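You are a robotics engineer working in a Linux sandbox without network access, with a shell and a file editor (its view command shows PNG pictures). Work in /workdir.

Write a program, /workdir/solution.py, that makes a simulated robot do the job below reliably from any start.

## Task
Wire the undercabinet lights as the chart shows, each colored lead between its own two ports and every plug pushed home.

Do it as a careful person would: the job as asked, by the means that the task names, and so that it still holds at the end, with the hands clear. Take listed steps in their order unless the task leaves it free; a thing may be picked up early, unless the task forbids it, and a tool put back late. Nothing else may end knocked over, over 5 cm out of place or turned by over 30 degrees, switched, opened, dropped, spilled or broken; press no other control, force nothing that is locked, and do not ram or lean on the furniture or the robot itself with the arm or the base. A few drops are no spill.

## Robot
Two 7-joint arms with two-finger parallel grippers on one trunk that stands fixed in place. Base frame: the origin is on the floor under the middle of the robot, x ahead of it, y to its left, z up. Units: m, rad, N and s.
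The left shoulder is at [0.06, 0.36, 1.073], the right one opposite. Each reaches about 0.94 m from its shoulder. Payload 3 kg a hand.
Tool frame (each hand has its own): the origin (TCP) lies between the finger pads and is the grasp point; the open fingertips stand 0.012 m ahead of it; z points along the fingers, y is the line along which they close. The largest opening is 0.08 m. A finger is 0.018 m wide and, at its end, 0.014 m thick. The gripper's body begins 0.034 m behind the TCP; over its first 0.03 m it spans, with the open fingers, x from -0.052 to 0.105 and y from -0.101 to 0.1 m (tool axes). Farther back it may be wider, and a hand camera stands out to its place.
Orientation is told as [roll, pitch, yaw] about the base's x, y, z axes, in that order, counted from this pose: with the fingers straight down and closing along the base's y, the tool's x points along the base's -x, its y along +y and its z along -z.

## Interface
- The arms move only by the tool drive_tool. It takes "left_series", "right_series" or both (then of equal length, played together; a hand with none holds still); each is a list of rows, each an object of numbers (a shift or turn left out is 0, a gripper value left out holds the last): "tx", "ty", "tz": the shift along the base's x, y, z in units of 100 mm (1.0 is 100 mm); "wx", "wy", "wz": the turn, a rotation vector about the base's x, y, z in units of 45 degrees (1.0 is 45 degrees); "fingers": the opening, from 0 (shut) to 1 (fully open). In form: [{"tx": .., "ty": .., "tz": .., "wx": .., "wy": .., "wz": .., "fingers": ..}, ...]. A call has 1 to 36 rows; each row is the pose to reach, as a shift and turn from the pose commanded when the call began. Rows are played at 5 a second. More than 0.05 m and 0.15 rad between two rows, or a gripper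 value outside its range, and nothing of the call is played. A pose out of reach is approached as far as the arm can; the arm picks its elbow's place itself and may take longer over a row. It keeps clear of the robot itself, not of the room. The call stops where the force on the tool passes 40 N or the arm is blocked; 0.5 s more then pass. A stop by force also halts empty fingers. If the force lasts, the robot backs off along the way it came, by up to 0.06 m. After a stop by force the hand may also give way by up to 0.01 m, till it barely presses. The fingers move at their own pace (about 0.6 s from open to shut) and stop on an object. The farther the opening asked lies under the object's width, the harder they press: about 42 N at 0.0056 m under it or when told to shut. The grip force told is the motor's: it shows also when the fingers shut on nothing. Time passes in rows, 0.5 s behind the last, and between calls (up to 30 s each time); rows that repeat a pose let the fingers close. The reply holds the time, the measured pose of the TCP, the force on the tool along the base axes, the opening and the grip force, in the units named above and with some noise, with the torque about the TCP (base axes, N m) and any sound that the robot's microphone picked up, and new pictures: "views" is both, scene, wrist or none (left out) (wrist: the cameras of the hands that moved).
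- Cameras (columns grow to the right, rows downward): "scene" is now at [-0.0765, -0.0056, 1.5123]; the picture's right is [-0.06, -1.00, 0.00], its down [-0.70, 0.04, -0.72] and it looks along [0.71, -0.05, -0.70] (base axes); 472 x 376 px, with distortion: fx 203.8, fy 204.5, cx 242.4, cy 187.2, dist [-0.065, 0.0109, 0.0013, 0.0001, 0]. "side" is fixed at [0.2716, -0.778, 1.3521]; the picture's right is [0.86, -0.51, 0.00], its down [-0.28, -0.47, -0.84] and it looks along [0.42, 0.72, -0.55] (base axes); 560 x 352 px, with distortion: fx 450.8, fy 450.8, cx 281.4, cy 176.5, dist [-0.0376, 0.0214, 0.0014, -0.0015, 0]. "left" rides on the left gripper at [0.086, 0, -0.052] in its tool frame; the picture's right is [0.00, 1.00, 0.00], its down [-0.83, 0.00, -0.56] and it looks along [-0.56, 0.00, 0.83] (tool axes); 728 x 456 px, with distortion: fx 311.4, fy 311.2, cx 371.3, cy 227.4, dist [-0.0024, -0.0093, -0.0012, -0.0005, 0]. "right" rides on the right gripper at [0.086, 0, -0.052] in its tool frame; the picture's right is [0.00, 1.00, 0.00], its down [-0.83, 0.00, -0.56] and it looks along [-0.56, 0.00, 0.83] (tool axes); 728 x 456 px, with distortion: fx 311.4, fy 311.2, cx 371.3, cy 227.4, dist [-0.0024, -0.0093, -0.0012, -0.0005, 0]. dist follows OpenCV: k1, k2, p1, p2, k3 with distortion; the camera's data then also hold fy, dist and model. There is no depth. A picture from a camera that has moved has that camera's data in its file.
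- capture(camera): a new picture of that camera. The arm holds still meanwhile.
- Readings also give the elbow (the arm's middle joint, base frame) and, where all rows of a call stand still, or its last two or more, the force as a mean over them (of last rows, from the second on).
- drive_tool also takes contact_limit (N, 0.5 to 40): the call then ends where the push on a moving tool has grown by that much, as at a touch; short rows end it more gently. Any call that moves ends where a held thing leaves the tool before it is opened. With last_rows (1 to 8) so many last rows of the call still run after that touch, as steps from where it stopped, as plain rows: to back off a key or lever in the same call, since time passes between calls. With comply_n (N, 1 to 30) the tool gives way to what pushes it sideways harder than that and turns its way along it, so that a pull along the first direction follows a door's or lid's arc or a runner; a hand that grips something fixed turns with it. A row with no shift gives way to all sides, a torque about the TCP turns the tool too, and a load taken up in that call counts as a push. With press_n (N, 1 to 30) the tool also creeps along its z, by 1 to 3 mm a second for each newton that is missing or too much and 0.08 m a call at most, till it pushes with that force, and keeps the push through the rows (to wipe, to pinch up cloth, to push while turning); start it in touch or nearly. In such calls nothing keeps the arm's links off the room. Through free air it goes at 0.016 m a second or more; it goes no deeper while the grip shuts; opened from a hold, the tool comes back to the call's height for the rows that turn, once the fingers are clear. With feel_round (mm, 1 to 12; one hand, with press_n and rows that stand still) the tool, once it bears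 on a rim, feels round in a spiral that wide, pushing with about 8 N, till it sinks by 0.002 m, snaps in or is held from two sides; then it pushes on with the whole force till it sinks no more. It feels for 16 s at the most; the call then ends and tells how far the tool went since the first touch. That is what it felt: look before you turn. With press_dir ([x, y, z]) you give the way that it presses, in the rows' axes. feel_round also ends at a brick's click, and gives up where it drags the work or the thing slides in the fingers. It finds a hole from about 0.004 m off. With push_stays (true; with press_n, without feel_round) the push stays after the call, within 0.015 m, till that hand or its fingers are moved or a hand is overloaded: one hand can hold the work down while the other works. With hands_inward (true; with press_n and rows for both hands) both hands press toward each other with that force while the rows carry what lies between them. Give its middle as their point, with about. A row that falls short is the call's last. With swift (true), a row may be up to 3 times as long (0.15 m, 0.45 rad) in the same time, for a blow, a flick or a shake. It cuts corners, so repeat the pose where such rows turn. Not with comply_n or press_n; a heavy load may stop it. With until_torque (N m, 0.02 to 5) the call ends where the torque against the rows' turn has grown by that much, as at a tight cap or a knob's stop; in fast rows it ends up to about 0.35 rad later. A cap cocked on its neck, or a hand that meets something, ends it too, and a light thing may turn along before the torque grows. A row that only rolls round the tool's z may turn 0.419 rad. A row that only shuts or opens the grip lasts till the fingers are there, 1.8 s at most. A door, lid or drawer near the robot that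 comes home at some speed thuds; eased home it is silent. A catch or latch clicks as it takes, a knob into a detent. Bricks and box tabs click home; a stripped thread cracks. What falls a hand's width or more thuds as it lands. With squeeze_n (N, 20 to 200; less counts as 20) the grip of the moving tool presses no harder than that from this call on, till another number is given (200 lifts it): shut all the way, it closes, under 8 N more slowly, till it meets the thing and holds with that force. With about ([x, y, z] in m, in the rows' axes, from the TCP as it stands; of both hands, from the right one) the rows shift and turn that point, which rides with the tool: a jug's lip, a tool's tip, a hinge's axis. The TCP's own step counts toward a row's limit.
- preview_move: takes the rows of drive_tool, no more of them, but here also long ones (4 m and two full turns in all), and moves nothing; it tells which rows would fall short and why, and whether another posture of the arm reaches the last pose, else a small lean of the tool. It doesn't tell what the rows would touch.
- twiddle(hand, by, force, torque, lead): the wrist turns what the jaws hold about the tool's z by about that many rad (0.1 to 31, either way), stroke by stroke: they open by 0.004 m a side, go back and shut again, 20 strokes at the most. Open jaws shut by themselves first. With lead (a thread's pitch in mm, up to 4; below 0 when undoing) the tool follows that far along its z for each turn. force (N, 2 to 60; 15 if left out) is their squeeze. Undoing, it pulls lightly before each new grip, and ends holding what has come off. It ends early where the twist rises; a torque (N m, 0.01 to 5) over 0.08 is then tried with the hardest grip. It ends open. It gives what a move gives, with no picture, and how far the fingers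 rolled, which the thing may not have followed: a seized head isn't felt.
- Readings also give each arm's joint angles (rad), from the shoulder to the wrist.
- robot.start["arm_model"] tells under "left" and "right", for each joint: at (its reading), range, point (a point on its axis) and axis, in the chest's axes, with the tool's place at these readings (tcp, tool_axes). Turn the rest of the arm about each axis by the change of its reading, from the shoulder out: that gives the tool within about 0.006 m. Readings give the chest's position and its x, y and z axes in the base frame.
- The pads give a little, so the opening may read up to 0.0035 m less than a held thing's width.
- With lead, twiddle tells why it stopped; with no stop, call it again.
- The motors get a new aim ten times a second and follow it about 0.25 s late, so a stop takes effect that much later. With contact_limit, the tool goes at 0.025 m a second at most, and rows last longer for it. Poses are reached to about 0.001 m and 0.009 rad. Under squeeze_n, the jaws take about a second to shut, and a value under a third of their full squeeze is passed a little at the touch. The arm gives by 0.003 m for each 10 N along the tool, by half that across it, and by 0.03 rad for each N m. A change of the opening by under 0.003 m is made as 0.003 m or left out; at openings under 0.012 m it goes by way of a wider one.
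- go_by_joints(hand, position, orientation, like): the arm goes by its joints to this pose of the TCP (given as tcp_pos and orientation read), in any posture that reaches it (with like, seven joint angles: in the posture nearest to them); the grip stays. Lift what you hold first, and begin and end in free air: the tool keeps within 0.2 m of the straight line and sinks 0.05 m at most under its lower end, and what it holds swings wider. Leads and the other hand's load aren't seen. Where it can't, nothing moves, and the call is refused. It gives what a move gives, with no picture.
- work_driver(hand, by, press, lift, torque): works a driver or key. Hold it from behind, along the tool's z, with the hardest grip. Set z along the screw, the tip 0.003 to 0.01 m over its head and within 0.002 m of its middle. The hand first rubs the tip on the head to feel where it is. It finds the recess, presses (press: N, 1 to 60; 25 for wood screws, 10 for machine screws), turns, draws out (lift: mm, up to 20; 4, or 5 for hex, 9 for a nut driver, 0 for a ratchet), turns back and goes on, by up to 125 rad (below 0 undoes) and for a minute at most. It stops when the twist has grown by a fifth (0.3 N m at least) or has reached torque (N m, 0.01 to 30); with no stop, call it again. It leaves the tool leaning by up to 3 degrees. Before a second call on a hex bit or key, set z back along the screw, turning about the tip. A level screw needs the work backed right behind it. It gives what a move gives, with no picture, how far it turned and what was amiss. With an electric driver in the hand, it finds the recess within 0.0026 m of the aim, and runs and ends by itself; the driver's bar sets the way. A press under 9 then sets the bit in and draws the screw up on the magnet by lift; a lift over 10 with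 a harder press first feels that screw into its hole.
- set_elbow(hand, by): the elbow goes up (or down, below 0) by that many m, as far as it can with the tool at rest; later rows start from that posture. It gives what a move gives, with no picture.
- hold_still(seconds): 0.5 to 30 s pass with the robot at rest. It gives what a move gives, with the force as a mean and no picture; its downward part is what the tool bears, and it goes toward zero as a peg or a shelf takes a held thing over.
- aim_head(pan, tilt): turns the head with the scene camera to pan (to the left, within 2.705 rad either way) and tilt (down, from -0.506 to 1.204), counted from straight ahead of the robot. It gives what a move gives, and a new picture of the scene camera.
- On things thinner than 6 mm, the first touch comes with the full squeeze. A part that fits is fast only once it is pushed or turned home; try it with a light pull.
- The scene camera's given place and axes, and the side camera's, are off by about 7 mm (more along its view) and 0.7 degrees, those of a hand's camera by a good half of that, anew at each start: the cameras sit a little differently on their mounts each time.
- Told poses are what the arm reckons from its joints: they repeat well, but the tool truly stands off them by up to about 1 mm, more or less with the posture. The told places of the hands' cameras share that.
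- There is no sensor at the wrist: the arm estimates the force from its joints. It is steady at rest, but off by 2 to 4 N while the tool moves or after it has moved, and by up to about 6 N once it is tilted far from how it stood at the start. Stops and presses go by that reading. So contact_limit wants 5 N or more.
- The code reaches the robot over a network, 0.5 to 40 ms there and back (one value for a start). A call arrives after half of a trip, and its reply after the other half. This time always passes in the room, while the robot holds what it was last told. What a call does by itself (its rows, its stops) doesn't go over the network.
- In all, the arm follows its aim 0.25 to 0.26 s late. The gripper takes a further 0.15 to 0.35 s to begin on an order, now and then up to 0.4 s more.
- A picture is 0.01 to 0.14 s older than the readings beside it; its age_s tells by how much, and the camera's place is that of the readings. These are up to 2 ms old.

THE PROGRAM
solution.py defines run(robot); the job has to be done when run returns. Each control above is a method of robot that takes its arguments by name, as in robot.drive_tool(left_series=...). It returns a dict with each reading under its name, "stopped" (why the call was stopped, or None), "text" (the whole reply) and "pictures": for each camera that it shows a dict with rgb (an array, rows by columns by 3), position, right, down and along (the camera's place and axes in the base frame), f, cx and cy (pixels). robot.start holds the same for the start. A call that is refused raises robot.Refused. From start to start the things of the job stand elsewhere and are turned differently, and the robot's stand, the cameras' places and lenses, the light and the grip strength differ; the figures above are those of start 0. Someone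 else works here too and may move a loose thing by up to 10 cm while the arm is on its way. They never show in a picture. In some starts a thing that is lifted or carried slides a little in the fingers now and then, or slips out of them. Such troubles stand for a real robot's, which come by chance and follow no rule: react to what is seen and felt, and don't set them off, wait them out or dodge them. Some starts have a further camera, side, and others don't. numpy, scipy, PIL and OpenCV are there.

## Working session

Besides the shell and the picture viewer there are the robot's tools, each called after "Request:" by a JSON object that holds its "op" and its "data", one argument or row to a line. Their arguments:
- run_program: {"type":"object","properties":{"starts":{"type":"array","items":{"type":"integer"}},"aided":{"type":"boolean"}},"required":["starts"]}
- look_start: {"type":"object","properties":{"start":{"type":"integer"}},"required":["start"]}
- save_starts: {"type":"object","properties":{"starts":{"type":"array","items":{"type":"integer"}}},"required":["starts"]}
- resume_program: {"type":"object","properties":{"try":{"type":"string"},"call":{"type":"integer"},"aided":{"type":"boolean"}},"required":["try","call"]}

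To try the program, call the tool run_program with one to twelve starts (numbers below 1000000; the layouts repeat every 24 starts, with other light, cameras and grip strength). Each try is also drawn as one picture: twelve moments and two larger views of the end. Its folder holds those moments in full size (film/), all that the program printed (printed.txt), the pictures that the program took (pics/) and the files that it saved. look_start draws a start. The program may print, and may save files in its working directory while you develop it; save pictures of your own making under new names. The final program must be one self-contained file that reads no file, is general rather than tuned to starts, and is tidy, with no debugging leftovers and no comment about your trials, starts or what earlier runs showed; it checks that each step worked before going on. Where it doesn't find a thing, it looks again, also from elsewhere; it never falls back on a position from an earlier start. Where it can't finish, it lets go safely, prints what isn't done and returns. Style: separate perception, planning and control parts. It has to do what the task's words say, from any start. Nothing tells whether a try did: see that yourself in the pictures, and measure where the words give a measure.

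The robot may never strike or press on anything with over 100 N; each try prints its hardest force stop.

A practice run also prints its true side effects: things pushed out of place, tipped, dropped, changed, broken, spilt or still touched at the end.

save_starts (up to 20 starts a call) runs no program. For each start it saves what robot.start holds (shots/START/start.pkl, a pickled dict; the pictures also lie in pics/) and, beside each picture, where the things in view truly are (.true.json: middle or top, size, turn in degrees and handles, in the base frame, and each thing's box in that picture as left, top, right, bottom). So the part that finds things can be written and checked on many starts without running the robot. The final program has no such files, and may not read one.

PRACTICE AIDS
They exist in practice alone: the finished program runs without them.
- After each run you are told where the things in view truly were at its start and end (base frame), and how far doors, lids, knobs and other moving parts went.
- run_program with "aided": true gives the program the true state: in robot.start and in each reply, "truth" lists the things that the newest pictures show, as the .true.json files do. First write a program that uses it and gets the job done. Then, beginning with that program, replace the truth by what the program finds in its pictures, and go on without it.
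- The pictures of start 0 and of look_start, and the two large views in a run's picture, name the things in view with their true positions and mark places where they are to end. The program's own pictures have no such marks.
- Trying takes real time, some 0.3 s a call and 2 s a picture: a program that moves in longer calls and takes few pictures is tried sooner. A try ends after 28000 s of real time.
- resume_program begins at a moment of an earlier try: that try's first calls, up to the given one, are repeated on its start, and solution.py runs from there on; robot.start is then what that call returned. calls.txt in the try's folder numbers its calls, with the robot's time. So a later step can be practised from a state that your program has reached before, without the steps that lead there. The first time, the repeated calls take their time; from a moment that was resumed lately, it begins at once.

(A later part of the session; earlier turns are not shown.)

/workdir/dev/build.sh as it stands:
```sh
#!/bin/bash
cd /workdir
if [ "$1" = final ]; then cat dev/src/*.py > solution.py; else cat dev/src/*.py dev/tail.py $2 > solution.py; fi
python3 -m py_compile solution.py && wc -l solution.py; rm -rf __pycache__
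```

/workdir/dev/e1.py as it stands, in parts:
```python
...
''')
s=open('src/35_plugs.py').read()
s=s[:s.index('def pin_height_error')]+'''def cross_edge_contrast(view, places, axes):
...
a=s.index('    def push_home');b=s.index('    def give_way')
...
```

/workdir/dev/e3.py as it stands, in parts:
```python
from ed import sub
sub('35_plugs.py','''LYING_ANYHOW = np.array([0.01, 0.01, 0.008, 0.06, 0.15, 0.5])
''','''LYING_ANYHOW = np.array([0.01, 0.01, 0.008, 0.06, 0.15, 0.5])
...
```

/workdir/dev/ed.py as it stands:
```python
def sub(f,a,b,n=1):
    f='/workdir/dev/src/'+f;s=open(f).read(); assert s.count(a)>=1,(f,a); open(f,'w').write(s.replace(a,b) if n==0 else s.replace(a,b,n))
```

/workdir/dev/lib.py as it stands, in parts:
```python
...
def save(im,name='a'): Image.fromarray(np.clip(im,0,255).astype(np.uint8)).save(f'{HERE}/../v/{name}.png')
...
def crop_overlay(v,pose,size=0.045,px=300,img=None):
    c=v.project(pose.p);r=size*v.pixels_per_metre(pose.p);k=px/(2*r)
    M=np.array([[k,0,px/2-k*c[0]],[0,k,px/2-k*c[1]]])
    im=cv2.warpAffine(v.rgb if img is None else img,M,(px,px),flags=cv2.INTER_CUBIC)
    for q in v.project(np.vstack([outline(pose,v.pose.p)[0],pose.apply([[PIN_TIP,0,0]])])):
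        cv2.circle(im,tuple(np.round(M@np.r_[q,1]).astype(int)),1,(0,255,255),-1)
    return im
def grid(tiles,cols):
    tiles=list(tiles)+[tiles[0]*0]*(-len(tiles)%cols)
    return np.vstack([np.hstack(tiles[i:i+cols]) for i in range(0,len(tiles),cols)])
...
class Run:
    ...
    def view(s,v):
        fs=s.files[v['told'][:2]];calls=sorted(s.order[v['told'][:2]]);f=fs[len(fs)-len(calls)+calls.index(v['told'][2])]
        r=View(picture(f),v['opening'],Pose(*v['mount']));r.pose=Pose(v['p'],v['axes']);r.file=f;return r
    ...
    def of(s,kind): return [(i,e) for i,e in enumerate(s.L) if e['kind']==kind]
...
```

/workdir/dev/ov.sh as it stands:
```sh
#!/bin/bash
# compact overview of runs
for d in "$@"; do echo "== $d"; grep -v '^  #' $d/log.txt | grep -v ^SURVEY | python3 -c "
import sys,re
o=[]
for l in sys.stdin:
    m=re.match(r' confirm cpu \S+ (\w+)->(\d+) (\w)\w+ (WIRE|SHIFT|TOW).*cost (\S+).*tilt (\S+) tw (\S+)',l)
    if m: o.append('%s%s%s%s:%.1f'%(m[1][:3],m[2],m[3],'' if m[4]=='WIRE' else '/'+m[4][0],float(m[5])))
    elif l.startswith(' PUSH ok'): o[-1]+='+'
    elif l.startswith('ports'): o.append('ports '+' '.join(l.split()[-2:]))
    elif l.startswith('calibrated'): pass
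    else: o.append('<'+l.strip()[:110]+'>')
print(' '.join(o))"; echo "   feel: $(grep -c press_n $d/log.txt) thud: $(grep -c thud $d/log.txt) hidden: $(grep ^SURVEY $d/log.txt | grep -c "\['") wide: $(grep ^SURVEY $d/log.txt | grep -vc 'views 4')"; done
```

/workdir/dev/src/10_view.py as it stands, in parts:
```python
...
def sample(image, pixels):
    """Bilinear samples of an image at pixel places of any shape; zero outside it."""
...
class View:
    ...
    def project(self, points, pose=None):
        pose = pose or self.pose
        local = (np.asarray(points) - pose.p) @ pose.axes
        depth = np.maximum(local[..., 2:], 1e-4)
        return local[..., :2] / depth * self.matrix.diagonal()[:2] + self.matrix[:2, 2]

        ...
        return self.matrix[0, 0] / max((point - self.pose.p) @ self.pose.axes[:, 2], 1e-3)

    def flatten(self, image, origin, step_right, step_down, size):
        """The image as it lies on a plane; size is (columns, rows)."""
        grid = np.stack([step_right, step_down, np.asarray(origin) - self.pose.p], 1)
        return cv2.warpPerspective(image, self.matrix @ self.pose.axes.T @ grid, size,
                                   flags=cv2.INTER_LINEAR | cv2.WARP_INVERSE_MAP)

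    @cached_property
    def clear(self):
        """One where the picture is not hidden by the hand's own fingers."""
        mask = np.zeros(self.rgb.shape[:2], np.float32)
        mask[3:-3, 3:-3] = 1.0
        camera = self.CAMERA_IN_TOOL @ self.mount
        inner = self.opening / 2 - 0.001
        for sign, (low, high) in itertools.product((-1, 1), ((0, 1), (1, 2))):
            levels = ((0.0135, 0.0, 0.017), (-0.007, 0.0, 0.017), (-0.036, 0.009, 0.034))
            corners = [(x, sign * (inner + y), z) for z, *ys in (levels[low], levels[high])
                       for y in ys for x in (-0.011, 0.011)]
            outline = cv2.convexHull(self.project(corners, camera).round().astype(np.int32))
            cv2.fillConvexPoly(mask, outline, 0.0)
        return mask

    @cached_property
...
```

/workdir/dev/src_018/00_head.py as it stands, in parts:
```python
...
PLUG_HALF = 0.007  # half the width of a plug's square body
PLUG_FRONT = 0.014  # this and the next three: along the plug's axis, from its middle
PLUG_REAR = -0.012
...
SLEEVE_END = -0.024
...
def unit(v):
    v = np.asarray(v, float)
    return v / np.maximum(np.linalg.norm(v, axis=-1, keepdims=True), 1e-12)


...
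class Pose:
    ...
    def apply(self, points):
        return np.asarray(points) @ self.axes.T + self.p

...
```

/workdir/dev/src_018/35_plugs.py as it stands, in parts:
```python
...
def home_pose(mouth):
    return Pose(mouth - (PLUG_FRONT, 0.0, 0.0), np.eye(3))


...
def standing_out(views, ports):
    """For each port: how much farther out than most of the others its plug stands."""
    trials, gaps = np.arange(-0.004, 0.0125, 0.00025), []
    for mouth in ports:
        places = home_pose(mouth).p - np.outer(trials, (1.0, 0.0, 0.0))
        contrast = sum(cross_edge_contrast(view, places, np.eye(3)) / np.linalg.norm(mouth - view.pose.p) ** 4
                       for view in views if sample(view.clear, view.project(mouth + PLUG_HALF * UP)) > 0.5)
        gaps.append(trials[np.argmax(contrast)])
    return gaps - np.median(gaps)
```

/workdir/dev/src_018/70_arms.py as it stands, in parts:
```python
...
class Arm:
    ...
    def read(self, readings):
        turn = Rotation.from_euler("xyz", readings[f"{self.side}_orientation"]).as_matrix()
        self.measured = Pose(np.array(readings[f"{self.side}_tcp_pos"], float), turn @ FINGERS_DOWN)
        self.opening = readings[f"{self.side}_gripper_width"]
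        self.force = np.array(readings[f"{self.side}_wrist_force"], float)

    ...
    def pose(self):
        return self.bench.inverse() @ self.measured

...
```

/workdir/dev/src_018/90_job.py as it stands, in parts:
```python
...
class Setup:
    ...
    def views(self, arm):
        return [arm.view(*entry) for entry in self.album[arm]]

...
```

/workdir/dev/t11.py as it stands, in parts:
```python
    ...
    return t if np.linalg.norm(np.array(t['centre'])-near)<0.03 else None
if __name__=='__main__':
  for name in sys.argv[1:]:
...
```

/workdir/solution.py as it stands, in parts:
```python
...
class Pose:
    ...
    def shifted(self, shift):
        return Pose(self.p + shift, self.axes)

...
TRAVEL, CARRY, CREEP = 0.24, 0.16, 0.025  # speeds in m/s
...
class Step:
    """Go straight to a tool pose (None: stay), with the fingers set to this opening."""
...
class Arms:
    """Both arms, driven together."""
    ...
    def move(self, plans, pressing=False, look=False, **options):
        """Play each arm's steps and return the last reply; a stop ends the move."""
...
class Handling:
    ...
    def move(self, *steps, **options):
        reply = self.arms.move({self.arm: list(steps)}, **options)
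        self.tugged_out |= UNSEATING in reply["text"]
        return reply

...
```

View /workdir/v/a.png

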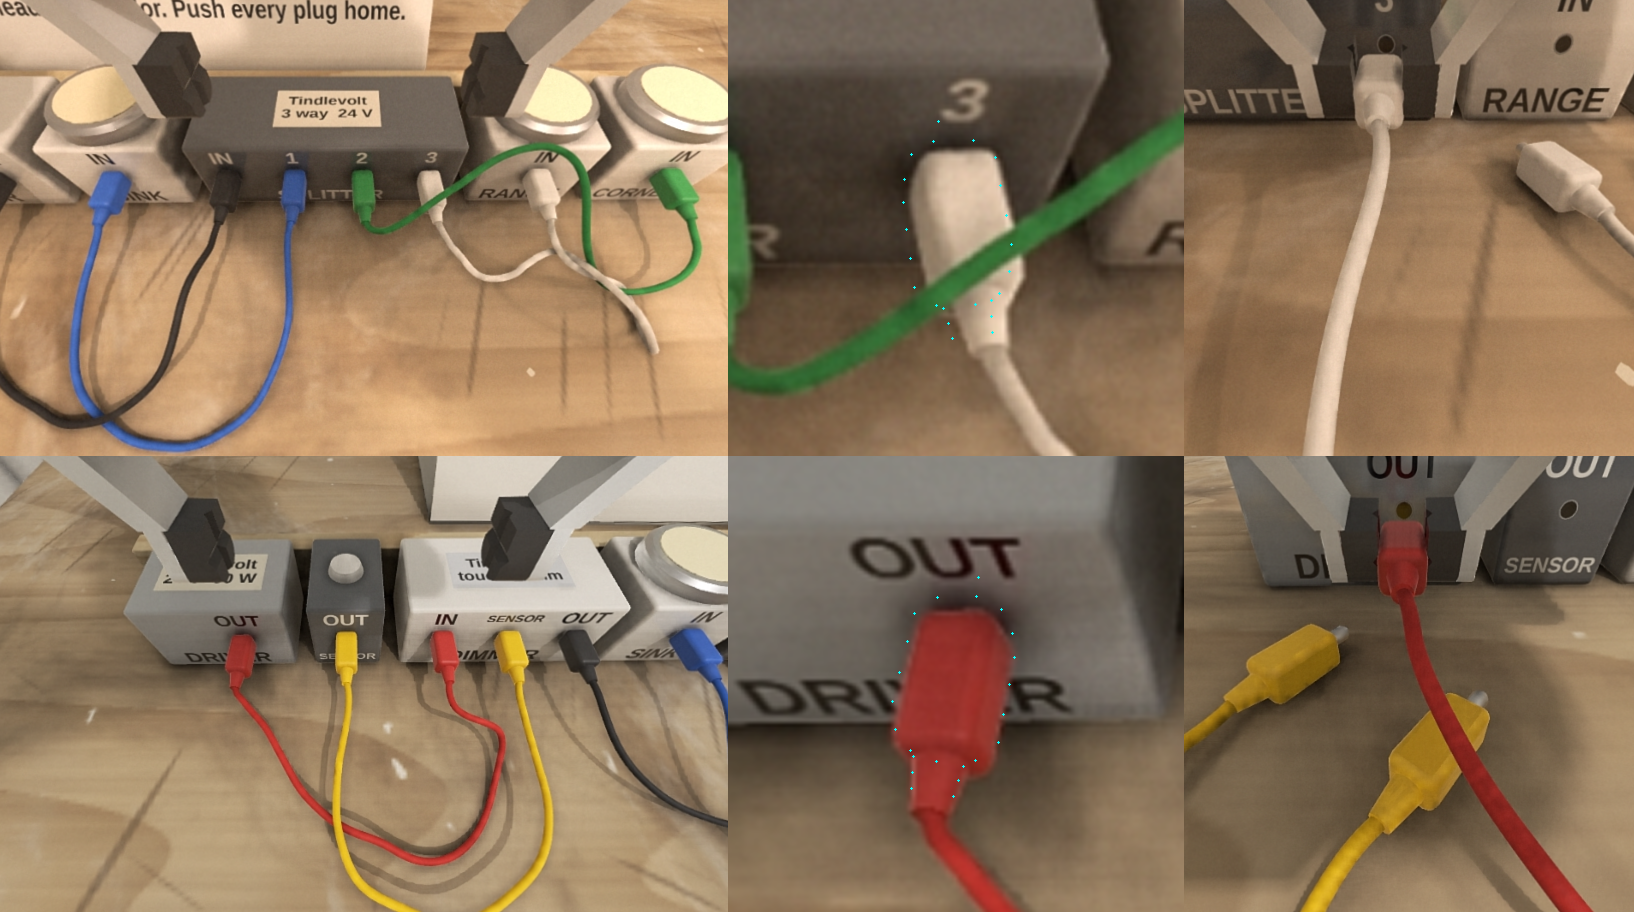

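```bash
cd /workdir/dev; cat > t51.py <<'EOF'
from lib import *
rows=[]
for n,port in (('018_start3005',9),('018_start3010',0)):
    R=Run(n);t=[]
    for k,(i,e) in enumerate(R.of('survey')):
        if port not in e['filled']: continue
        v=min([R.view(v) for v in e['views'][2:4]],key=lambda v:abs(v.pose.p[1]-R.ports[port][1]))
        im=np.ascontiguousarray(crop_overlay(v,home_pose(R.ports[port]),0.03,200)[::-1,::-1]);cv2.putText(im,str(k),(3,18),0,0.6,(255,255,0),2);t.append(im)
    rows.append(grid(t[:16],8))
save(np.vstack(rows))
EOF
python t51.py; ./ov.sh ../runs/018_start3005 ../runs/018_start3010 | fold -w 200; grep -n "stopped" ../runs/018_start3010/log.txt | grep -v "contact_limit" | cut -c1-220; grep -B8 -A2 "did not get over" ../runs/018_start3010/log.txt | cut -c1-170
```

```text
== ../runs/018_start3005
ports 0.0345 ryrykbkbgwwg yel3l/S:3.2 red2l:0.3+ gre11r:0.3+ whi9r:0.3+ gre8r:0.4+ yel3l:0.4+ yel1l/S:2.9 red0l:0.3+ yel1l/S:3.0 yel1l:0.3+ bla6r:0.6+ whi10r/T:6.9 <!! set_down Setback the lead is cau
ght> blu7r:0.7+ blu5l:0.8+ whi10r/S:9.3 <!! set_down Setback the lead is caught> bla4l:2.6+ whi10r:10.4 <PIN 4.7>+ <INSPECT [0.0, -2.3, -2.0, 0.5, -1.8, 0.3, -4.0, 0.0, 0.8, 1.3, 0.3, -1.8]> <END 526.
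6>
   feel: 1 thud: 0 hidden: 0 wide: 0
== ../runs/018_start3010
ports 0.0345 ryrykbkbgwwg whi9r:0.4+ gre11r:0.3+ gre8r:0.3+ whi10r:0.3+ red0l:0.4+ yel3l/S:2.6 bla4l:0.4+ bla6r:0.6 <PIN -1.6>+ blu7r:0.7+ red2l/S:4.3 <!! hover Setback the hand did not get over the p
lug> blu5r:1.9+ yel1l:0.8+ yel3l:2.9 <PIN -3.0>+ red2l/S:4.3 red2l:0.4 <PIN 7.7> <PUSH FAILED [-7.1, 198.4, 41.4] h-0 r-1> red2l:1.6+ <INSPECT [2.9, -0.9, 0.6, -0.6, -0.9, -0.9, -1.1, 0.4, 0.1, -0.1, 
0.4, 0.9]> <END 540.7>
   feel: 1 thud: 1 hidden: 0 wide: 0
  #143 drive_tool t 314.2 [('l', 9)] {'contact_limit': 14.0} ([0.6199, 0.2367, 0.7666], [3.0, 2.0, 0.0], 0.0027)  
  #144 drive_tool t 315.3 [('l', 3)] {'contact_limit': 8.0} ([0.6197, 0.2366, 0.7543], [1.0, 2.0, -2.0], 0.0027)  
  #145 drive_tool t 316.7 [('l', 2)]  ([0.6197, 0.2366, 0.7544], [2.0, 2.0, -2.0], 0.0235)  
  #146 drive_tool t 321.4 [('l', 4)] {'contact_limit': 14.0} ([0.5961, 0.2335, 0.8567], [2.0, 3.0, -2.0], 0.0235)  
  #147 drive_tool t 323.8 [('l', 9), ('r', 9)] {'views': 'wrist'}  
  #148 drive_tool t 325.2 [('l', 4), ('r', 4)] {'views': 'wrist'}  
SURVEY 10 cpu 0.9 views 4 plugs 12  filled [0, 4, 6, 7, 8, 9, 10, 11] yellow->3 left WIRE cost 0.33 plug [-78.9, 256.1, 7.0] h-2 r-0 open 27 tilt 12 tw 0 grip [-1.8, 0.0,
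  #149 drive_tool t 327.9 [('r', 6), ('l', 6)]   ['heard: thud']
!! hover Setback the hand did not get over the plug
  #150 drive_tool t 328.8 [('l', 2)]  ([0.703, 0.2877, 0.8178], [1.0, 1.0, -2.0], 0.0275)  
  #151 drive_tool t 331.0 [('l', 2)] {'contact_limit': 14.0} ([0.6941, 0.2892, 0.8586], [2.0, 0.0, -0.0], 0.0275)  
```

View /workdir/v/a.png

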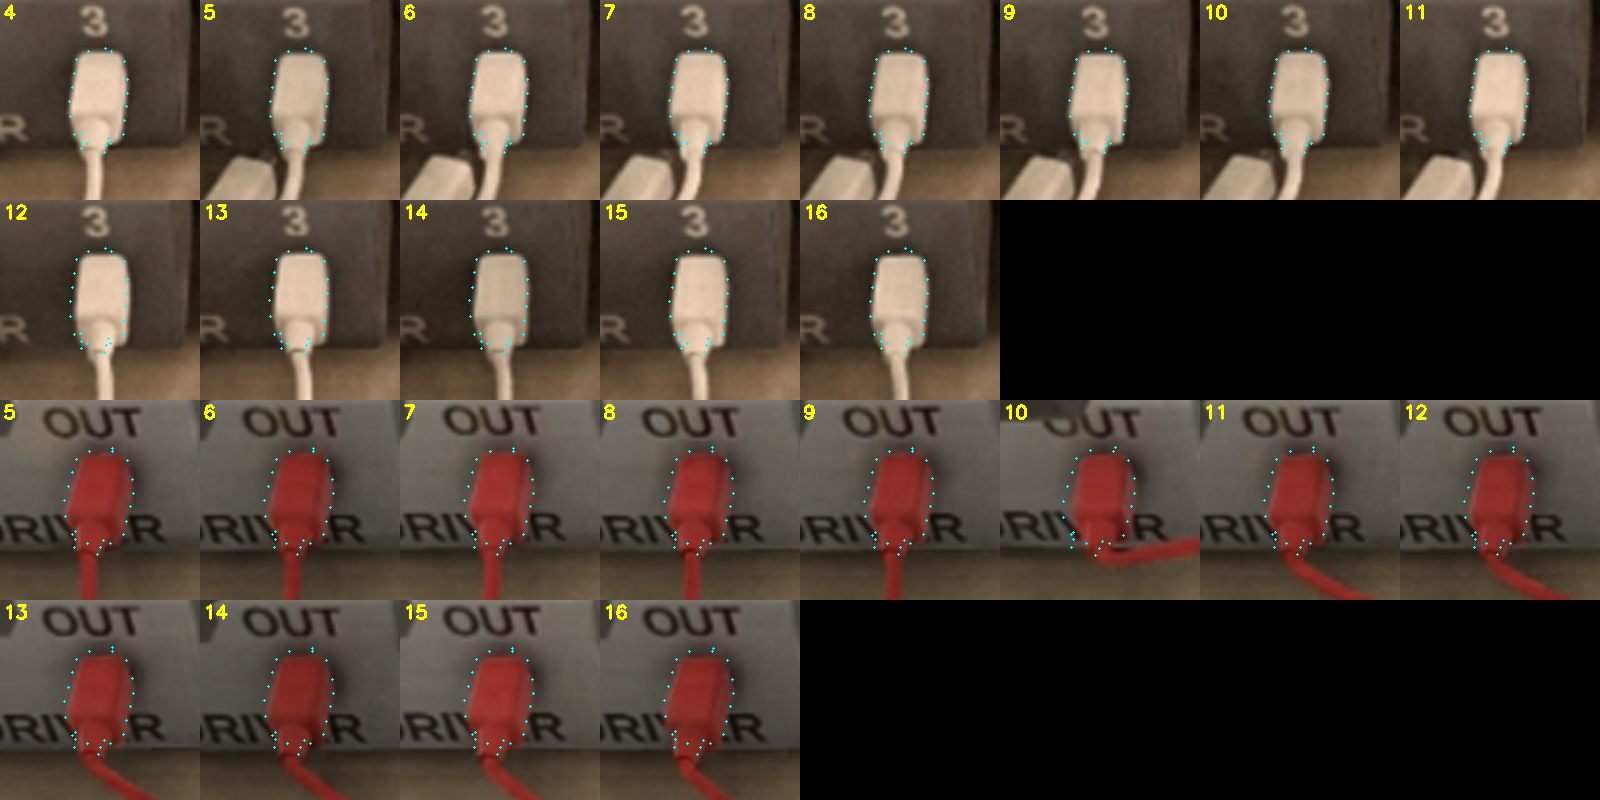

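```bash
cd /workdir/dev; grep -n -m1 -B2 "PUSH ok" ../runs/018_start3010/log.txt | cut -c1-140; cat > exp.py <<'EOF'


def run(robot):
    arms = Arms(robot)
    arm = min(arms, key=lambda a: a.pose.p[2])
    def go(dx):
        r = arms.move({arm: [Step(arm.aim.shifted((dx, 0.0, 0.0)), CREEP)]}, pressing=True)
        return [l for l in r['text'].split('\n') if 'heard' in l]
    def relax():
        out = []
        for _ in range(2):
            arm.aim = arm.measured; out += go(0.0)
        return out
    relax(); x0 = arm.pose.p[0]
    def tell(tag, h):
        f, x = arm.force[0], arm.pose.p[0] - x0
        h += relax()
        print(tag, 'F %.0f x %.1f | rest F %.0f x %.1f' % (f, 1000 * x, arm.force[0], 1000 * (arm.pose.p[0] - x0)), *h)
    for d in (1, 1.5, 2, 2, 2, 2.5, 2.5, 2.5, 3, 3, 3.5, 4, 4.5, 5):
        tell('pull %.1f' % d, go(-d / 1000))
        if arm.pose.p[0] < x0 - 0.005: break
    for d in (1, 1, 1, 1.5, 1.5, 2, 2, 2, 2.5, 2.5, 3, 3, 3.5, 4, 4.5, 5):
        tell('push %.1f' % d, go(d / 1000))
        if arm.pose.p[0] > x0 - 0.0002: break
EOF
cat src/*.py exp.py > ../solution.py
```

```text
35-  #30 drive_tool t 61.2 [('r', 8)] {'contact_limit': 12.0} ([0.7712, -0.1401, 0.7821], [-0.0, 3.0, 0.0], 0.0133) stopped in row 8 (right 
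36-  #31 drive_tool t 63.3 [('r', 6)] {'contact_limit': 33.0} ([0.7805, -0.1399, 0.7825], [-4.0, 1.0, 0.0], 0.0133) stopped in row 6 (right 
37: PUSH ok [-14.4, -175.3, 34.3] h0 r-1
```

Request:
{"op": "resume_program", "data": {
  "try": "018_start3010",
  "call": 31
}}

```text
start 3010: the program ran to its end; ended at 100 s after 50 calls; force stops 1, the hardest at 40 N; side effects: ul white lead a is still touched; picture: runs/019_start3010/film.png
truly, at the start (base frame, m): yellow lead middle [0.641, 0.447, 0.743]; yellow plug middle [0.733, 0.411, 0.747], turned -128.0 degrees; yellow plug middle [0.699, 0.367, 0.747], turned -128.0 degrees; red lead middle [0.675, 0.164, 0.743]; red plug middle [0.746, 0.233, 0.747], turned -62.0 degrees; red plug middle [0.772, 0.184, 0.747], turned -62.0 degrees; blue lead middle [0.621, 0.079, 0.744]; blue plug middle [0.694, 0.151, 0.748], turned -59.0 degrees; blue plug middle [0.715, 0.099, 0.747], turned -61.0 degrees; black lead middle [0.622, 0.008, 0.745]; black plug middle [0.721, -0.008, 0.747], turned -114.0 degrees; black plug middle [0.696, -0.056, 0.747], turned -115.0 degrees; white lead middle [0.613, -0.127, 0.743]; white plug middle [0.71, -0.115, 0.747], turned -97.0 degrees; white plug middle [0.704, -0.17, 0.747], turned -102.0 degrees; green lead middle [0.572, -0.221, 0.743]
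truly, at the end (base frame, m): yellow lead middle [0.641, 0.447, 0.743]; yellow plug middle [0.733, 0.411, 0.747], turned -128.0 degrees; yellow plug middle [0.699, 0.367, 0.747], turned -128.0 degrees; red lead middle [0.675, 0.164, 0.743]; red plug middle [0.746, 0.233, 0.747], turned -62.0 degrees; red plug middle [0.772, 0.184, 0.747], turned -62.0 degrees; blue lead middle [0.621, 0.079, 0.744]; blue plug middle [0.694, 0.151, 0.748], turned -59.0 degrees; blue plug middle [0.715, 0.099, 0.747], turned -61.0 degrees; black lead middle [0.622, 0.008, 0.745]; black plug middle [0.721, -0.008, 0.747], turned -114.0 degrees; black plug middle [0.696, -0.056, 0.747], turned -115.0 degrees; white lead middle [0.667, -0.13, 0.749]; white plug middle [0.785, -0.139, 0.774], turned -90.0 degrees; white plug middle [0.721, -0.188, 0.747], turned -110.0 degrees; green lead middle [0.572, -0.221, 0.743]
pull 1.0 F 1 x 0.0 | rest F 1 x 0.0
pull 1.5 F 8 x -0.1 | rest F 8 x -0.1
pull 2.0 F 14 x -0.1 | rest F 14 x -0.1
pull 2.0 F 20 x -0.2 | rest F 20 x -0.3
pull 2.0 F 24 x -0.3 | rest F 24 x -0.4
pull 2.5 F 0 x -10.2 | rest F 0 x -10.3 heard: pop
push 1.0 F 0 x -9.3 | rest F 0 x -9.3
push 1.0 F -1 x -9.3 | rest F -1 x -8.7
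push 1.0 F -2 x -8.2 | rest F -3 x -7.9
push 1.5 F -5 x -6.9 | rest F -4 x -6.9
push 1.5 F -8 x -6.4 | rest F -7 x -6.3
push 2.0 F -9 x -5.4 | rest F -10 x -5.3
push 2.0 F -15 x -4.4 | rest F -15 x -4.4
push 2.0 F -19 x -3.9 | rest F -19 x -3.9
push 2.5 F -22 x -1.9 | rest F -21 x -1.9
push 2.5 F -22 x 0.3 | rest F -21 x 0.3 heard: snap
```

```bash
cd /workdir/dev; cat > exp.py <<'EOF'


def run(robot):
    arms = Arms(robot)
    arm = min(arms, key=lambda a: a.pose.p[2])
    x0 = arm.pose.p[0]
    def go(dx, tell=True):
        r = arms.move({arm: [Step(arm.aim.shifted((dx, 0.0, 0.0)), CREEP)]}, pressing=True)
        h = [l for l in r['text'].split('\n') if 'heard' in l]
        if tell: print('%.0fN %.1f%s' % (arm.force[0], 1000 * (arm.pose.p[0] - x0), ''.join(h)), end=' | ')
    go(-0.012)
    go(0.012)
    for _ in range(24):
        go(0.0005)
        if arm.force[0] < -33: break
    for _ in range(3): go(-0.003)
EOF
cat src/*.py exp.py > ../solution.py
```

```text
(no output)
```

Request:
{"op": "resume_program", "data": {
  "try": "018_start3010",
  "call": 31
}}

```text
start 3010: the program ran to its end; ended at 80 s after 22 calls; force stops 0; side effects: ul white lead a is still touched; picture: runs/020_start3010/film.png
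truly, at the start (base frame, m): yellow lead middle [0.641, 0.447, 0.743]; yellow plug middle [0.733, 0.411, 0.747], turned -128.0 degrees; yellow plug middle [0.699, 0.367, 0.747], turned -128.0 degrees; red lead middle [0.675, 0.164, 0.743]; red plug middle [0.746, 0.233, 0.747], turned -62.0 degrees; red plug middle [0.772, 0.184, 0.747], turned -62.0 degrees; blue lead middle [0.621, 0.079, 0.744]; blue plug middle [0.694, 0.151, 0.748], turned -59.0 degrees; blue plug middle [0.715, 0.099, 0.747], turned -61.0 degrees; black lead middle [0.622, 0.008, 0.745]; black plug middle [0.721, -0.008, 0.747], turned -114.0 degrees; black plug middle [0.696, -0.056, 0.747], turned -115.0 degrees; white lead middle [0.613, -0.127, 0.743]; white plug middle [0.71, -0.115, 0.747], turned -97.0 degrees; white plug middle [0.704, -0.17, 0.747], turned -102.0 degrees; green lead middle [0.572, -0.221, 0.743]
truly, at the end (base frame, m): yellow lead middle [0.641, 0.447, 0.743]; yellow plug middle [0.733, 0.411, 0.747], turned -128.0 degrees; yellow plug middle [0.699, 0.367, 0.747], turned -128.0 degrees; red lead middle [0.675, 0.164, 0.743]; red plug middle [0.746, 0.233, 0.747], turned -62.0 degrees; red plug middle [0.772, 0.184, 0.747], turned -62.0 degrees; blue lead middle [0.621, 0.079, 0.744]; blue plug middle [0.694, 0.151, 0.748], turned -59.0 degrees; blue plug middle [0.715, 0.099, 0.747], turned -61.0 degrees; black lead middle [0.622, 0.008, 0.745]; black plug middle [0.721, -0.008, 0.747], turned -114.0 degrees; black plug middle [0.696, -0.056, 0.747], turned -115.0 degrees; white lead middle [0.667, -0.13, 0.749]; white plug middle [0.785, -0.139, 0.774], turned -90.0 degrees; white plug middle [0.722, -0.188, 0.747], turned -110.0 degrees; green lead middle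 [0.572, -0.221, 0.743]
-1N -11.5heard: pop | -18N -4.2 | -18N -4.2 | -22N -3.8 | -22N -3.8 | -23N -3.8 | -23N -2.9 | -23N -2.9 | -23N -1.9 | -23N -1.9 | -22N -0.7heard: snap | -22N -0.6 | -22N 0.3 | -22N 0.3 | -27N 0.3 | -26N 0.3 | -30N 0.4 | -30N 0.4 | -33N 0.4 | -22N 0.4 | -12N 0.3 | -1N 0.2 |
```

```bash
cd /workdir/dev; ./build.sh >/dev/null; cat > t52.py <<'EOF'
from lib import *
from multiprocessing import Pool
def creep(before, after, mouth):
    spots = np.array([(x, y, PLUG_HALF if x > PLUG_REAR else 0.003) for x in np.arange(-0.024, 0.0125, 0.001)
                      for y in np.arange(-0.006, 0.0061, 0.001) if x > -0.018 or abs(y) < 0.0045])
    shifts = np.array(list(itertools.product(np.arange(-0.001, 0.0041, 0.0002), np.arange(-0.002, 0.0021, 0.0005), [0.0])))
    points = home_pose(mouth).apply(spots)
    total = 0.0
    for old, new in zip(before, after):
        if sample(old.clear, old.project(points)).min() > 0.5:
            def look(view, pts):
                logs = np.log(cv2.GaussianBlur(view.rgb.astype(np.float32), (0, 0), 0.8) + 12.0)
                v = sample(logs - cv2.GaussianBlur(logs, (0, 0), 3.0), view.project(pts))
                return unit(v.reshape(v.shape[:-2] + (-1,)))
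            total = total + look(new, points + shifts[:, None] * (-1, 1, 1)) @ look(old, points) / np.linalg.norm(mouth - old.pose.p) ** 3
    k = np.argmax(total)
    return shifts[k]
def one(name):
    R=Run(name);S=[e for i,e in R.of('survey')];last=[R.view(v) for v in S[-1]['views'][:4]];out=[];C={}
    for port in range(12):
        first=[k for k,e in enumerate(S) if port in e['filled']]
        if not first or first[0]==len(S)-1: out.append('   .');continue
        V=[R.view(v) for v in S[first[0]]['views'][:4]]
        out.append('%4.1f'%(1000*creep(V,last,R.ports[port])[0]))
    return name[:3]+name[-5:]+' '+' '.join(out).replace(' 0.0','   0').replace('-   0','   0')
if __name__=='__main__':
  with Pool(2) as P:
    for r in P.map(one,[os.path.basename(d) for d in sorted(glob.glob('../runs/01[568]_*'))]): print(r)
EOF
time python t52.py
```

```text
015t2025 -0.4 -0.2    .    0  0.2 -0.2    0 -0.2  0.2 -0.4 -0.4 -0.2
015t2026 -0.4 -0.2  0.2    0    0    . -0.2    .  0.2    0    0    0
015t2027  0.4 -1.0 -0.6  0.2 -0.4    .  0.2    .  0.6    0  0.6  0.4
015t2028    0  0.2 -0.4  0.6  0.4  0.2  0.6  1.8  0.4    .  0.6  0.4
015t2030    0    0    .    0 -0.2    0    0    0 -0.2  0.4    0    0
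015t2031 -0.2 -0.2  0.2 -0.2    .    0    0    0 -0.6  0.4    .  0.2
015t2032  0.6    . -0.6 -0.2 -0.2    0 -0.2  0.2 -0.2 -0.2    . -0.2
015t2033    .  0.6  1.8 -0.6  0.4    0  0.2  0.4  0.2 -0.2    0    0
015t2034  0.4    0  0.6 -0.2    0 -0.2    0 -0.2    . -0.2 -0.8  0.2
015t2035  0.2  0.2  0.2 -0.2  0.2  0.2    .    0 -0.6    0 -0.2    0
015t2036  0.4  0.4    0  0.2  0.2    . -0.2  0.2  0.2  0.2    0  0.2
015t2037  0.2 -0.4    0 -0.2    0    .    .  0.2    0 -0.4  0.4  0.4
016t3000  0.8    0  0.2  0.8    0  0.2    0    0  0.6    0    .  0.4
016t3001  0.2    . -0.2  0.4 -0.2    0  0.2 -0.2 -0.2 -0.4 -0.4 -0.2
016t3002  0.2  0.4    .  0.2    0 -0.2    0    0    0    0 -0.2  0.2
016t3004  0.2    0 -0.4    0 -0.2 -0.2    . -0.4 -0.2 -0.2    0 -0.2
016t3009  0.6  0.4  0.2    0  0.4    0  0.4    0    0  0.4    .  0.4
016t3012 -0.2 -0.2  0.2  0.2    0  0.6    0  0.4    0    .    .  0.2
016t3015 -0.2  0.2  0.4  0.2    .    .    0 -0.2    0 -0.2 -0.2  0.2
016t3017 -0.4    .  0.2  0.6    0    0    0  0.4 -0.2    0  0.2 -0.2
016t3019  0.4  0.6  0.2  0.2    .    0    .    0  0.2 -0.2  0.2  0.2
016t3020    0 -0.2 -0.2    0    .  0.2  0.2  0.4    0  0.2  0.2    .
016t3022    .    .    0 -0.6 -0.2    0  0.2 -1.0 -0.2  0.4 -1.0    0
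016t3023    .    .  0.2  0.4    0    0  0.2  0.4    0  0.2  0.4 -0.2
018t3003    . -0.2  0.2    0    0    0    0    0 -0.2    0    0 -0.4
018t3005 -0.2 -0.2 -0.2  0.8    .    0  0.2 -0.2    0  1.0    . -0.8
018t3006 -0.2 -0.6    0  0.2 -0.2    .    0    . -0.2    0 -0.2  0.4
018t3007 -0.4 -0.2 -0.2  0.4    . -0.2  0.2    .  0.4 -0.2    0  0.4
018t3008  0.4  0.8  0.8  0.8  0.4  1.0  0.2  0.6    . -0.4 -0.2    .
018t3010  1.2    0    .  0.6    0    0    0    0    0    0  0.4  0.2
018t3011 -0.2    0  0.4 -0.2    .  0.2 -0.4    0  0.4  0.2  0.4  0.2
018t3013  0.2 -0.2    0 -0.2    0  0.2  0.2 -0.2 -0.2 -0.2    .  0.2
018t3014  0.2    0    . -0.2  0.2 -0.2    0    0  0.4 -0.4    0 -0.4
018t3016 -0.2 -0.6 -0.4 -0.6 -0.2    0 -0.2    0 -0.2 -0.4    .    0
018t3018  0.2  0.2  0.6  0.4    0  0.2 -0.2  0.2    .    0 -0.2    .
018t3021 -0.2 -0.6 -0.2    0 -0.2    .    0    0    . -0.2  0.4    0
real	0m24.281s
user	0m36.347s
sys	0m4.411s
```

```bash
cd /workdir/dev; cat > /tmp/e6.py <<'EOF'
from ed import sub
sub('10_view.py', '''    @cached_property
    def evidence(self):
''', '''    @cached_property
    def detail(self):
        logs = np.log(self.rgb.astype(np.float32) + 12.0)
        return cv2.GaussianBlur(logs, (0, 0), 0.8) - cv2.GaussianBlur(logs, (0, 0), 3.0)

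    @cached_property
    def evidence(self):
''')
open('src/35_plugs.py').read()
sub('35_plugs.py', '''    return gaps - np.median(gaps)
''', '''    return gaps - np.median(gaps)


def apparent_retreat(earlier, later, points):
    """How far a patch seems to have moved away from the devices between two rounds of the same views."""
    shifts = np.array(list(itertools.product(np.arange(-0.005, 0.002, 0.0002), np.linspace(-0.002, 0.002, 9), [0.0])))
    match = np.zeros(len(shifts))
    for old, new in zip(earlier, later):
        if sample(old.clear, old.project(points)).min() > 0.5:
            patches = sample(new.detail, new.project(points + shifts[:, None])).reshape(len(shifts), -1)
            match += (unit(patches) @ unit(sample(old.detail, old.project(points)).ravel())
                      / np.linalg.norm(points[0] - old.pose.p) ** 3)
    return -shifts[match.argmax(), 0]


def creep_of_plug(earlier, later, mouth):
    """How far the plug in this port has crept out between two rounds of the same views."""
    across = np.linspace(-1.0, 1.0, 13)
    top = [(x, 0.006 * y, PLUG_HALF) for x in np.arange(PLUG_REAR, PLUG_FRONT - 0.001, 0.001) for y in across]
    sleeve = [(x, 0.005 * y, 0.003) for x in np.arange(SLEEVE_END, PLUG_REAR, 0.001) for y in across]
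    label = [(0.0, 0.014 * y, z) for z in np.arange(0.012, 0.032, 0.001) for y in across]
    return (apparent_retreat(earlier, later, home_pose(mouth).apply(top + sleeve))
            - apparent_retreat(earlier, later, mouth + label))
''')
EOF
PYTHONPATH=. python /tmp/e6.py; cat > t52.py <<'EOF'
from lib import *
from multiprocessing import Pool
def one(name):
    R=Run(name);S=[e for i,e in R.of('survey')];last=[R.view(v) for v in S[-1]['views'][:4]];out=[]
    for port in range(12):
        first=[k for k,e in enumerate(S) if port in e['filled']]
        if not first or first[0]==len(S)-1: continue
        V=[R.view(v) for v in S[first[0]]['views'][:4]];c=1000*creep_of_plug(V,last,R.ports[port]);im=None
        if abs(c)>0.7:
            k=min((2,3),key=lambda k:abs(V[k].pose.p[1]-R.ports[port][1]))
            im=np.hstack([crop_overlay(x[k],home_pose(R.ports[port]),0.03,200)[::-1,::-1] for x in (V,last)]).copy();cv2.putText(im,'%s:%d %.1f'%(name[-4:],port,c),(3,18),0,0.6,(255,255,0),2)
        out.append((name[-4:],port,c,im))
    return out
if __name__=='__main__':
  with Pool(2) as P: A=sum(P.map(one,[os.path.basename(d) for d in sorted(glob.glob('../runs/01[3568]_*'))]),[])
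  c=np.array([a[2] for a in A]);print(len(c),sorted(Counter(c.round(1).tolist()).items()))
  save(grid([a[3] for a in A if a[3] is not None][:20],4))
EOF
time python t52.py
```

```text
507 [(-5.2, 2), (-4.2, 1), (-1.6, 4), (-1.0, 2), (-0.8, 3), (-0.6, 9), (-0.4, 32), (-0.2, 87), (0.0, 165), (0.2, 117), (0.4, 49), (0.6, 19), (0.8, 8), (1.0, 3), (1.2, 3), (1.6, 2), (2.2, 1)]
real	0m28.218s
user	0m49.411s
sys	0m2.672s
```

View /workdir/v/a.png

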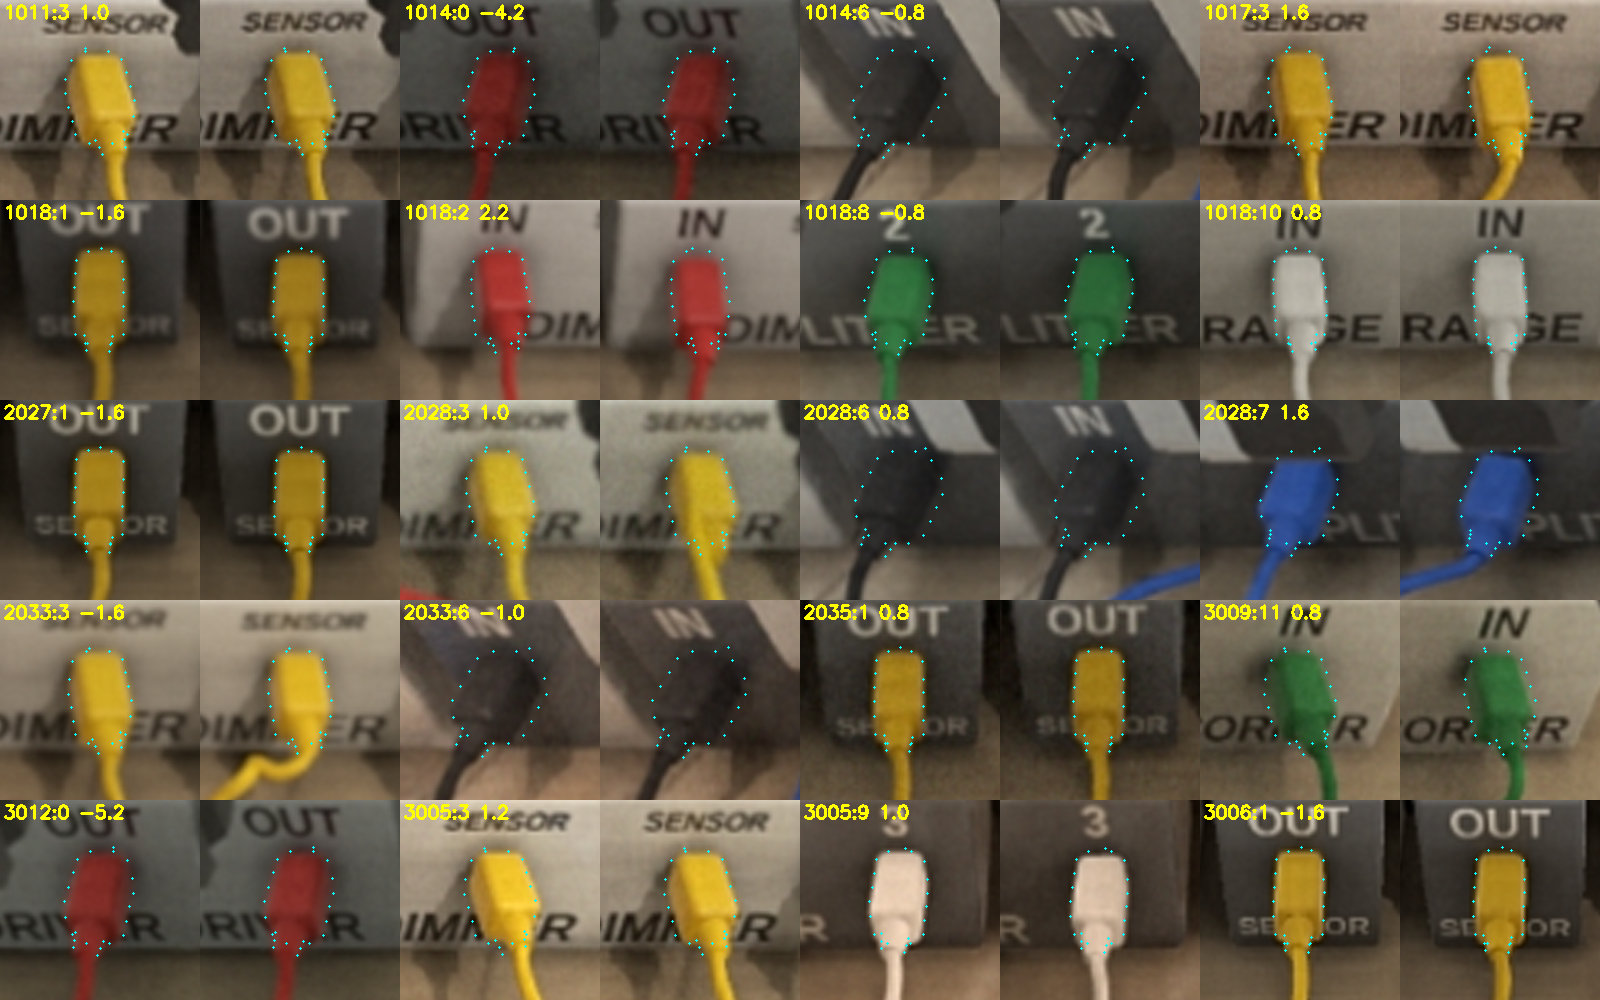

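```bash
cd /workdir/dev; cat > /tmp/e7.py <<'EOF'
from ed import sub
sub('35_plugs.py', '''    match = np.zeros(len(shifts))
    for old, new in zip(earlier, later):
        if sample(old.clear, old.project(points)).min() > 0.5:
            patches = sample(new.detail, new.project(points + shifts[:, None])).reshape(len(shifts), -1)
            match += (unit(patches) @ unit(sample(old.detail, old.project(points)).ravel())
                      / np.linalg.norm(points[0] - old.pose.p) ** 3)
    return -shifts[match.argmax(), 0]
''', '''    mismatch = 1e-3 * abs(shifts[:, 0])
    for old, new in zip(earlier, later):
        seen = sample(old.clear, old.project(points)) * sample(new.clear, new.project(points))
        changes = sample(new.detail, new.project(points + shifts[:, None])) - sample(old.detail, old.project(points))
        mismatch += np.tanh((changes ** 2).sum(-1) / 0.05) @ seen / np.linalg.norm(points[0] - old.pose.p) ** 3
    return -shifts[mismatch.argmin(), 0]
''')
EOF
PYTHONPATH=. python /tmp/e7.py; time python t52.py
```

```text
507 [(-1.4, 1), (-0.6, 5), (-0.4, 29), (-0.2, 99), (0.0, 199), (0.2, 107), (0.4, 43), (0.6, 10), (0.8, 3), (1.0, 5), (1.2, 1), (1.6, 2), (1.8, 2), (2.4, 1)]
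real	0m36.924s
user	1m9.442s
sys	0m2.713s
```

View /workdir/v/a.png

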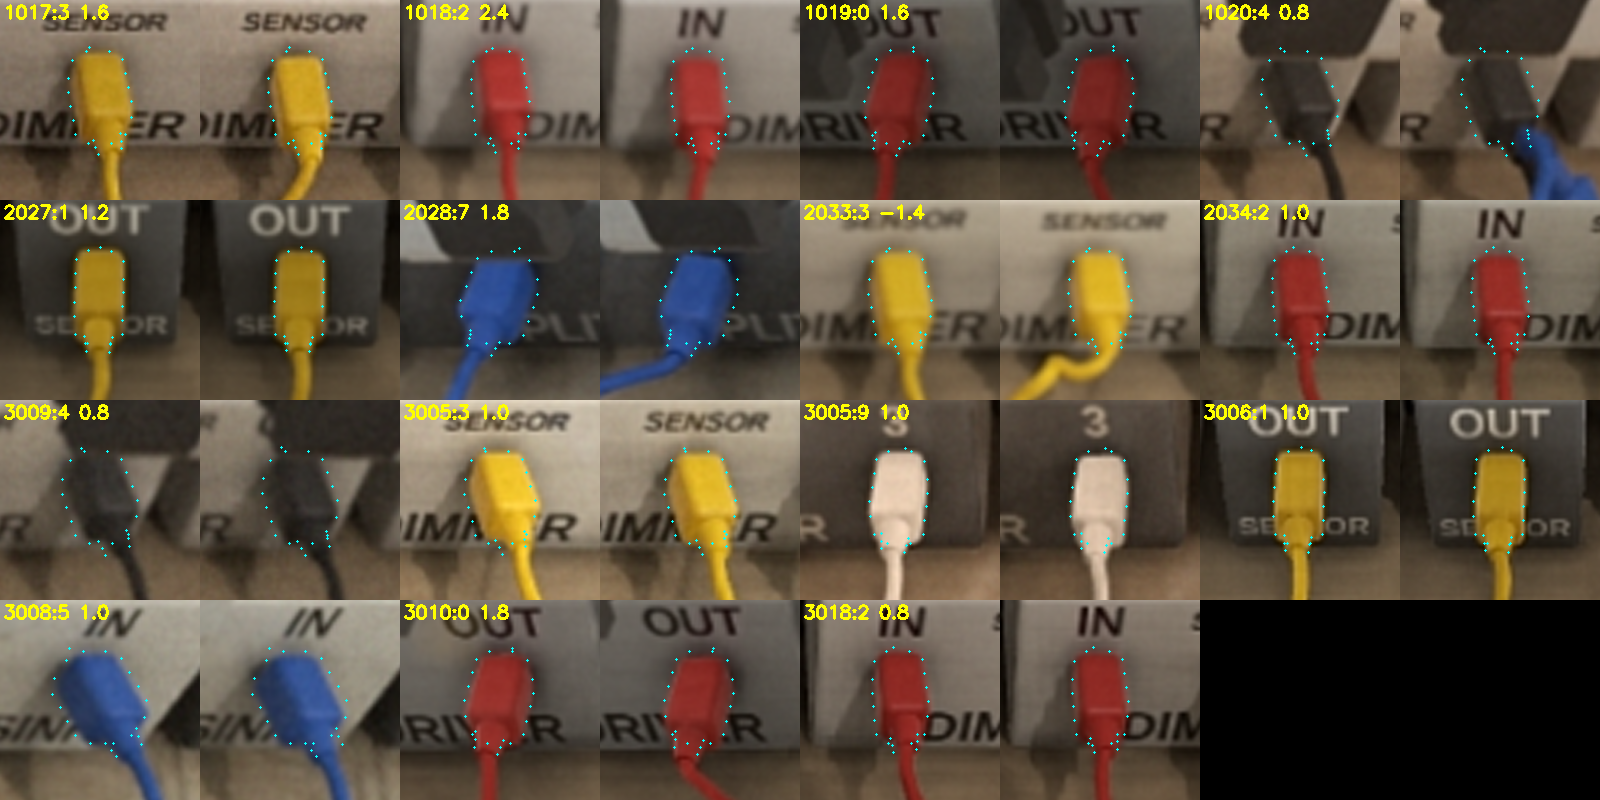

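```bash
cd /workdir/dev; python - <<'EOF'
import glob,re,numpy as np
for d in sorted(glob.glob('../runs/01[568]_*')):
    L=open(d+'/log.txt').read().split('\n');xs=[];n40=0;st=0;F=[]
    for k,l in enumerate(L):
        if 'PUSH ok' in l:
            xs.append(float(re.search(r'\[(-?[\d.]+)',l)[1]));p=L[k-1]
            n40+="40.0}" in p;st+='stopped' in p
            if 'stopped' not in p: F.append(-float(re.search(r'\], \[(-?[\d.]+)',p)[1]))
    print(d[-4:],'x %.1f/%.1f'%(np.median(xs),min(xs)),'40N:%d stop:%d'%(n40,st),[int(f) for f in F],end=' || ')
EOF
```

```text
2025 x -15.3/-19.0 40N:0 stop:10 [32, 30] || 2026 x -14.3/-15.9 40N:0 stop:4 [36, 26, 27, 31, 36, 30, 33, 34] || 2027 x -15.6/-18.2 40N:1 stop:9 [34, 33, 29] || 2028 x -14.5/-16.9 40N:0 stop:5 [33, 34, 37, 33, 30, 31, 29] || 2030 x -14.9/-16.2 40N:0 stop:8 [30, 31, 28, 34] || 2031 x -15.3/-22.1 40N:0 stop:8 [37, 34, 31, 30] || 2032 x -14.9/-16.0 40N:1 stop:7 [36, 36, 35, 34, 36] || 2033 x -15.1/-16.4 40N:2 stop:9 [37, 32, 26] || 2034 x -14.7/-16.0 40N:0 stop:7 [33, 30, 31, 30, 34] || 2035 x -14.6/-16.8 40N:0 stop:6 [36, 32, 35, 32, 33, 33] || 2036 x -14.7/-16.7 40N:1 stop:5 [34, 35, 34, 35, 32, 39, 28] || 2037 x -14.9/-16.0 40N:1 stop:7 [34, 34, 34, 31, 36] || 3000 x -14.4/-15.9 40N:1 stop:8 [30, 30, 33, 29] || 3001 x -15.4/-17.2 40N:0 stop:6 [36, 35, 37, 32, 32, 31] || 3002 x -14.7/-17.3 40N:0 stop:6 [35, 32, 34, 28, 29, 29] || 3004 x -15.4/-16.9 40N:1 stop:10 [35, 36] || 3009 x -14.9/-16.9 40N:0 stop:8 [37, 28, 32, 34] || 3012 x -15.2/-18.0 40N:2 stop:8 [36, 38, 31, 28] || 3015 x -14.8/-16.3 40N:0 stop:9 [36, 34, 37] || 3017 x -14.9/-16.4 40N:0 stop:7 [23, 31, 28, 31, 32] || 3019 x -14.9/-15.3 40N:0 stop:8 [36, 32, 35, 30] || 3020 x -15.2/-16.0 40N:0 stop:5 [36, 36, 34, 34, 35, 36, 35] || 3022 x -15.1/-15.9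 40N:0 stop:8 [37, 33, 33, 35] || 3023 x -14.8/-15.1 40N:0 stop:10 [34, 34] || 3003 x -15.0/-17.1 40N:0 stop:6 [34, 33, 36, 35, 33, 31] || 3005 x -15.2/-16.8 40N:1 stop:10 [30, 38] || 3006 x -15.1/-17.9 40N:0 stop:10 [25, 33] || 3007 x -15.2/-15.6 40N:0 stop:8 [37, 34, 32, 35] || 3008 x -14.9/-16.4 40N:0 stop:7 [33, 32, 32, 34, 34] || 3010 x -14.4/-15.6 40N:0 stop:3 [32, 30, 31, 33, 31, 28, 34, 30, 27] || 3011 x -14.7/-15.4 40N:1 stop:7 [31, 34, 34, 34, 31] || 3013 x -15.3/-15.9 40N:0 stop:7 [35, 36, 34, 28, 28] || 3014 x -15.4/-16.4 40N:0 stop:9 [35, 26, 30] || 3016 x -14.9/-16.1 40N:2 stop:5 [30, 33, 29, 28, 33, 30, 37] || 3018 x -15.3/-19.4 40N:1 stop:10 [42, 25] || 3021 x -15.1/-16.0 40N:0 stop:8 [36, 36, 38, 33] || 
```

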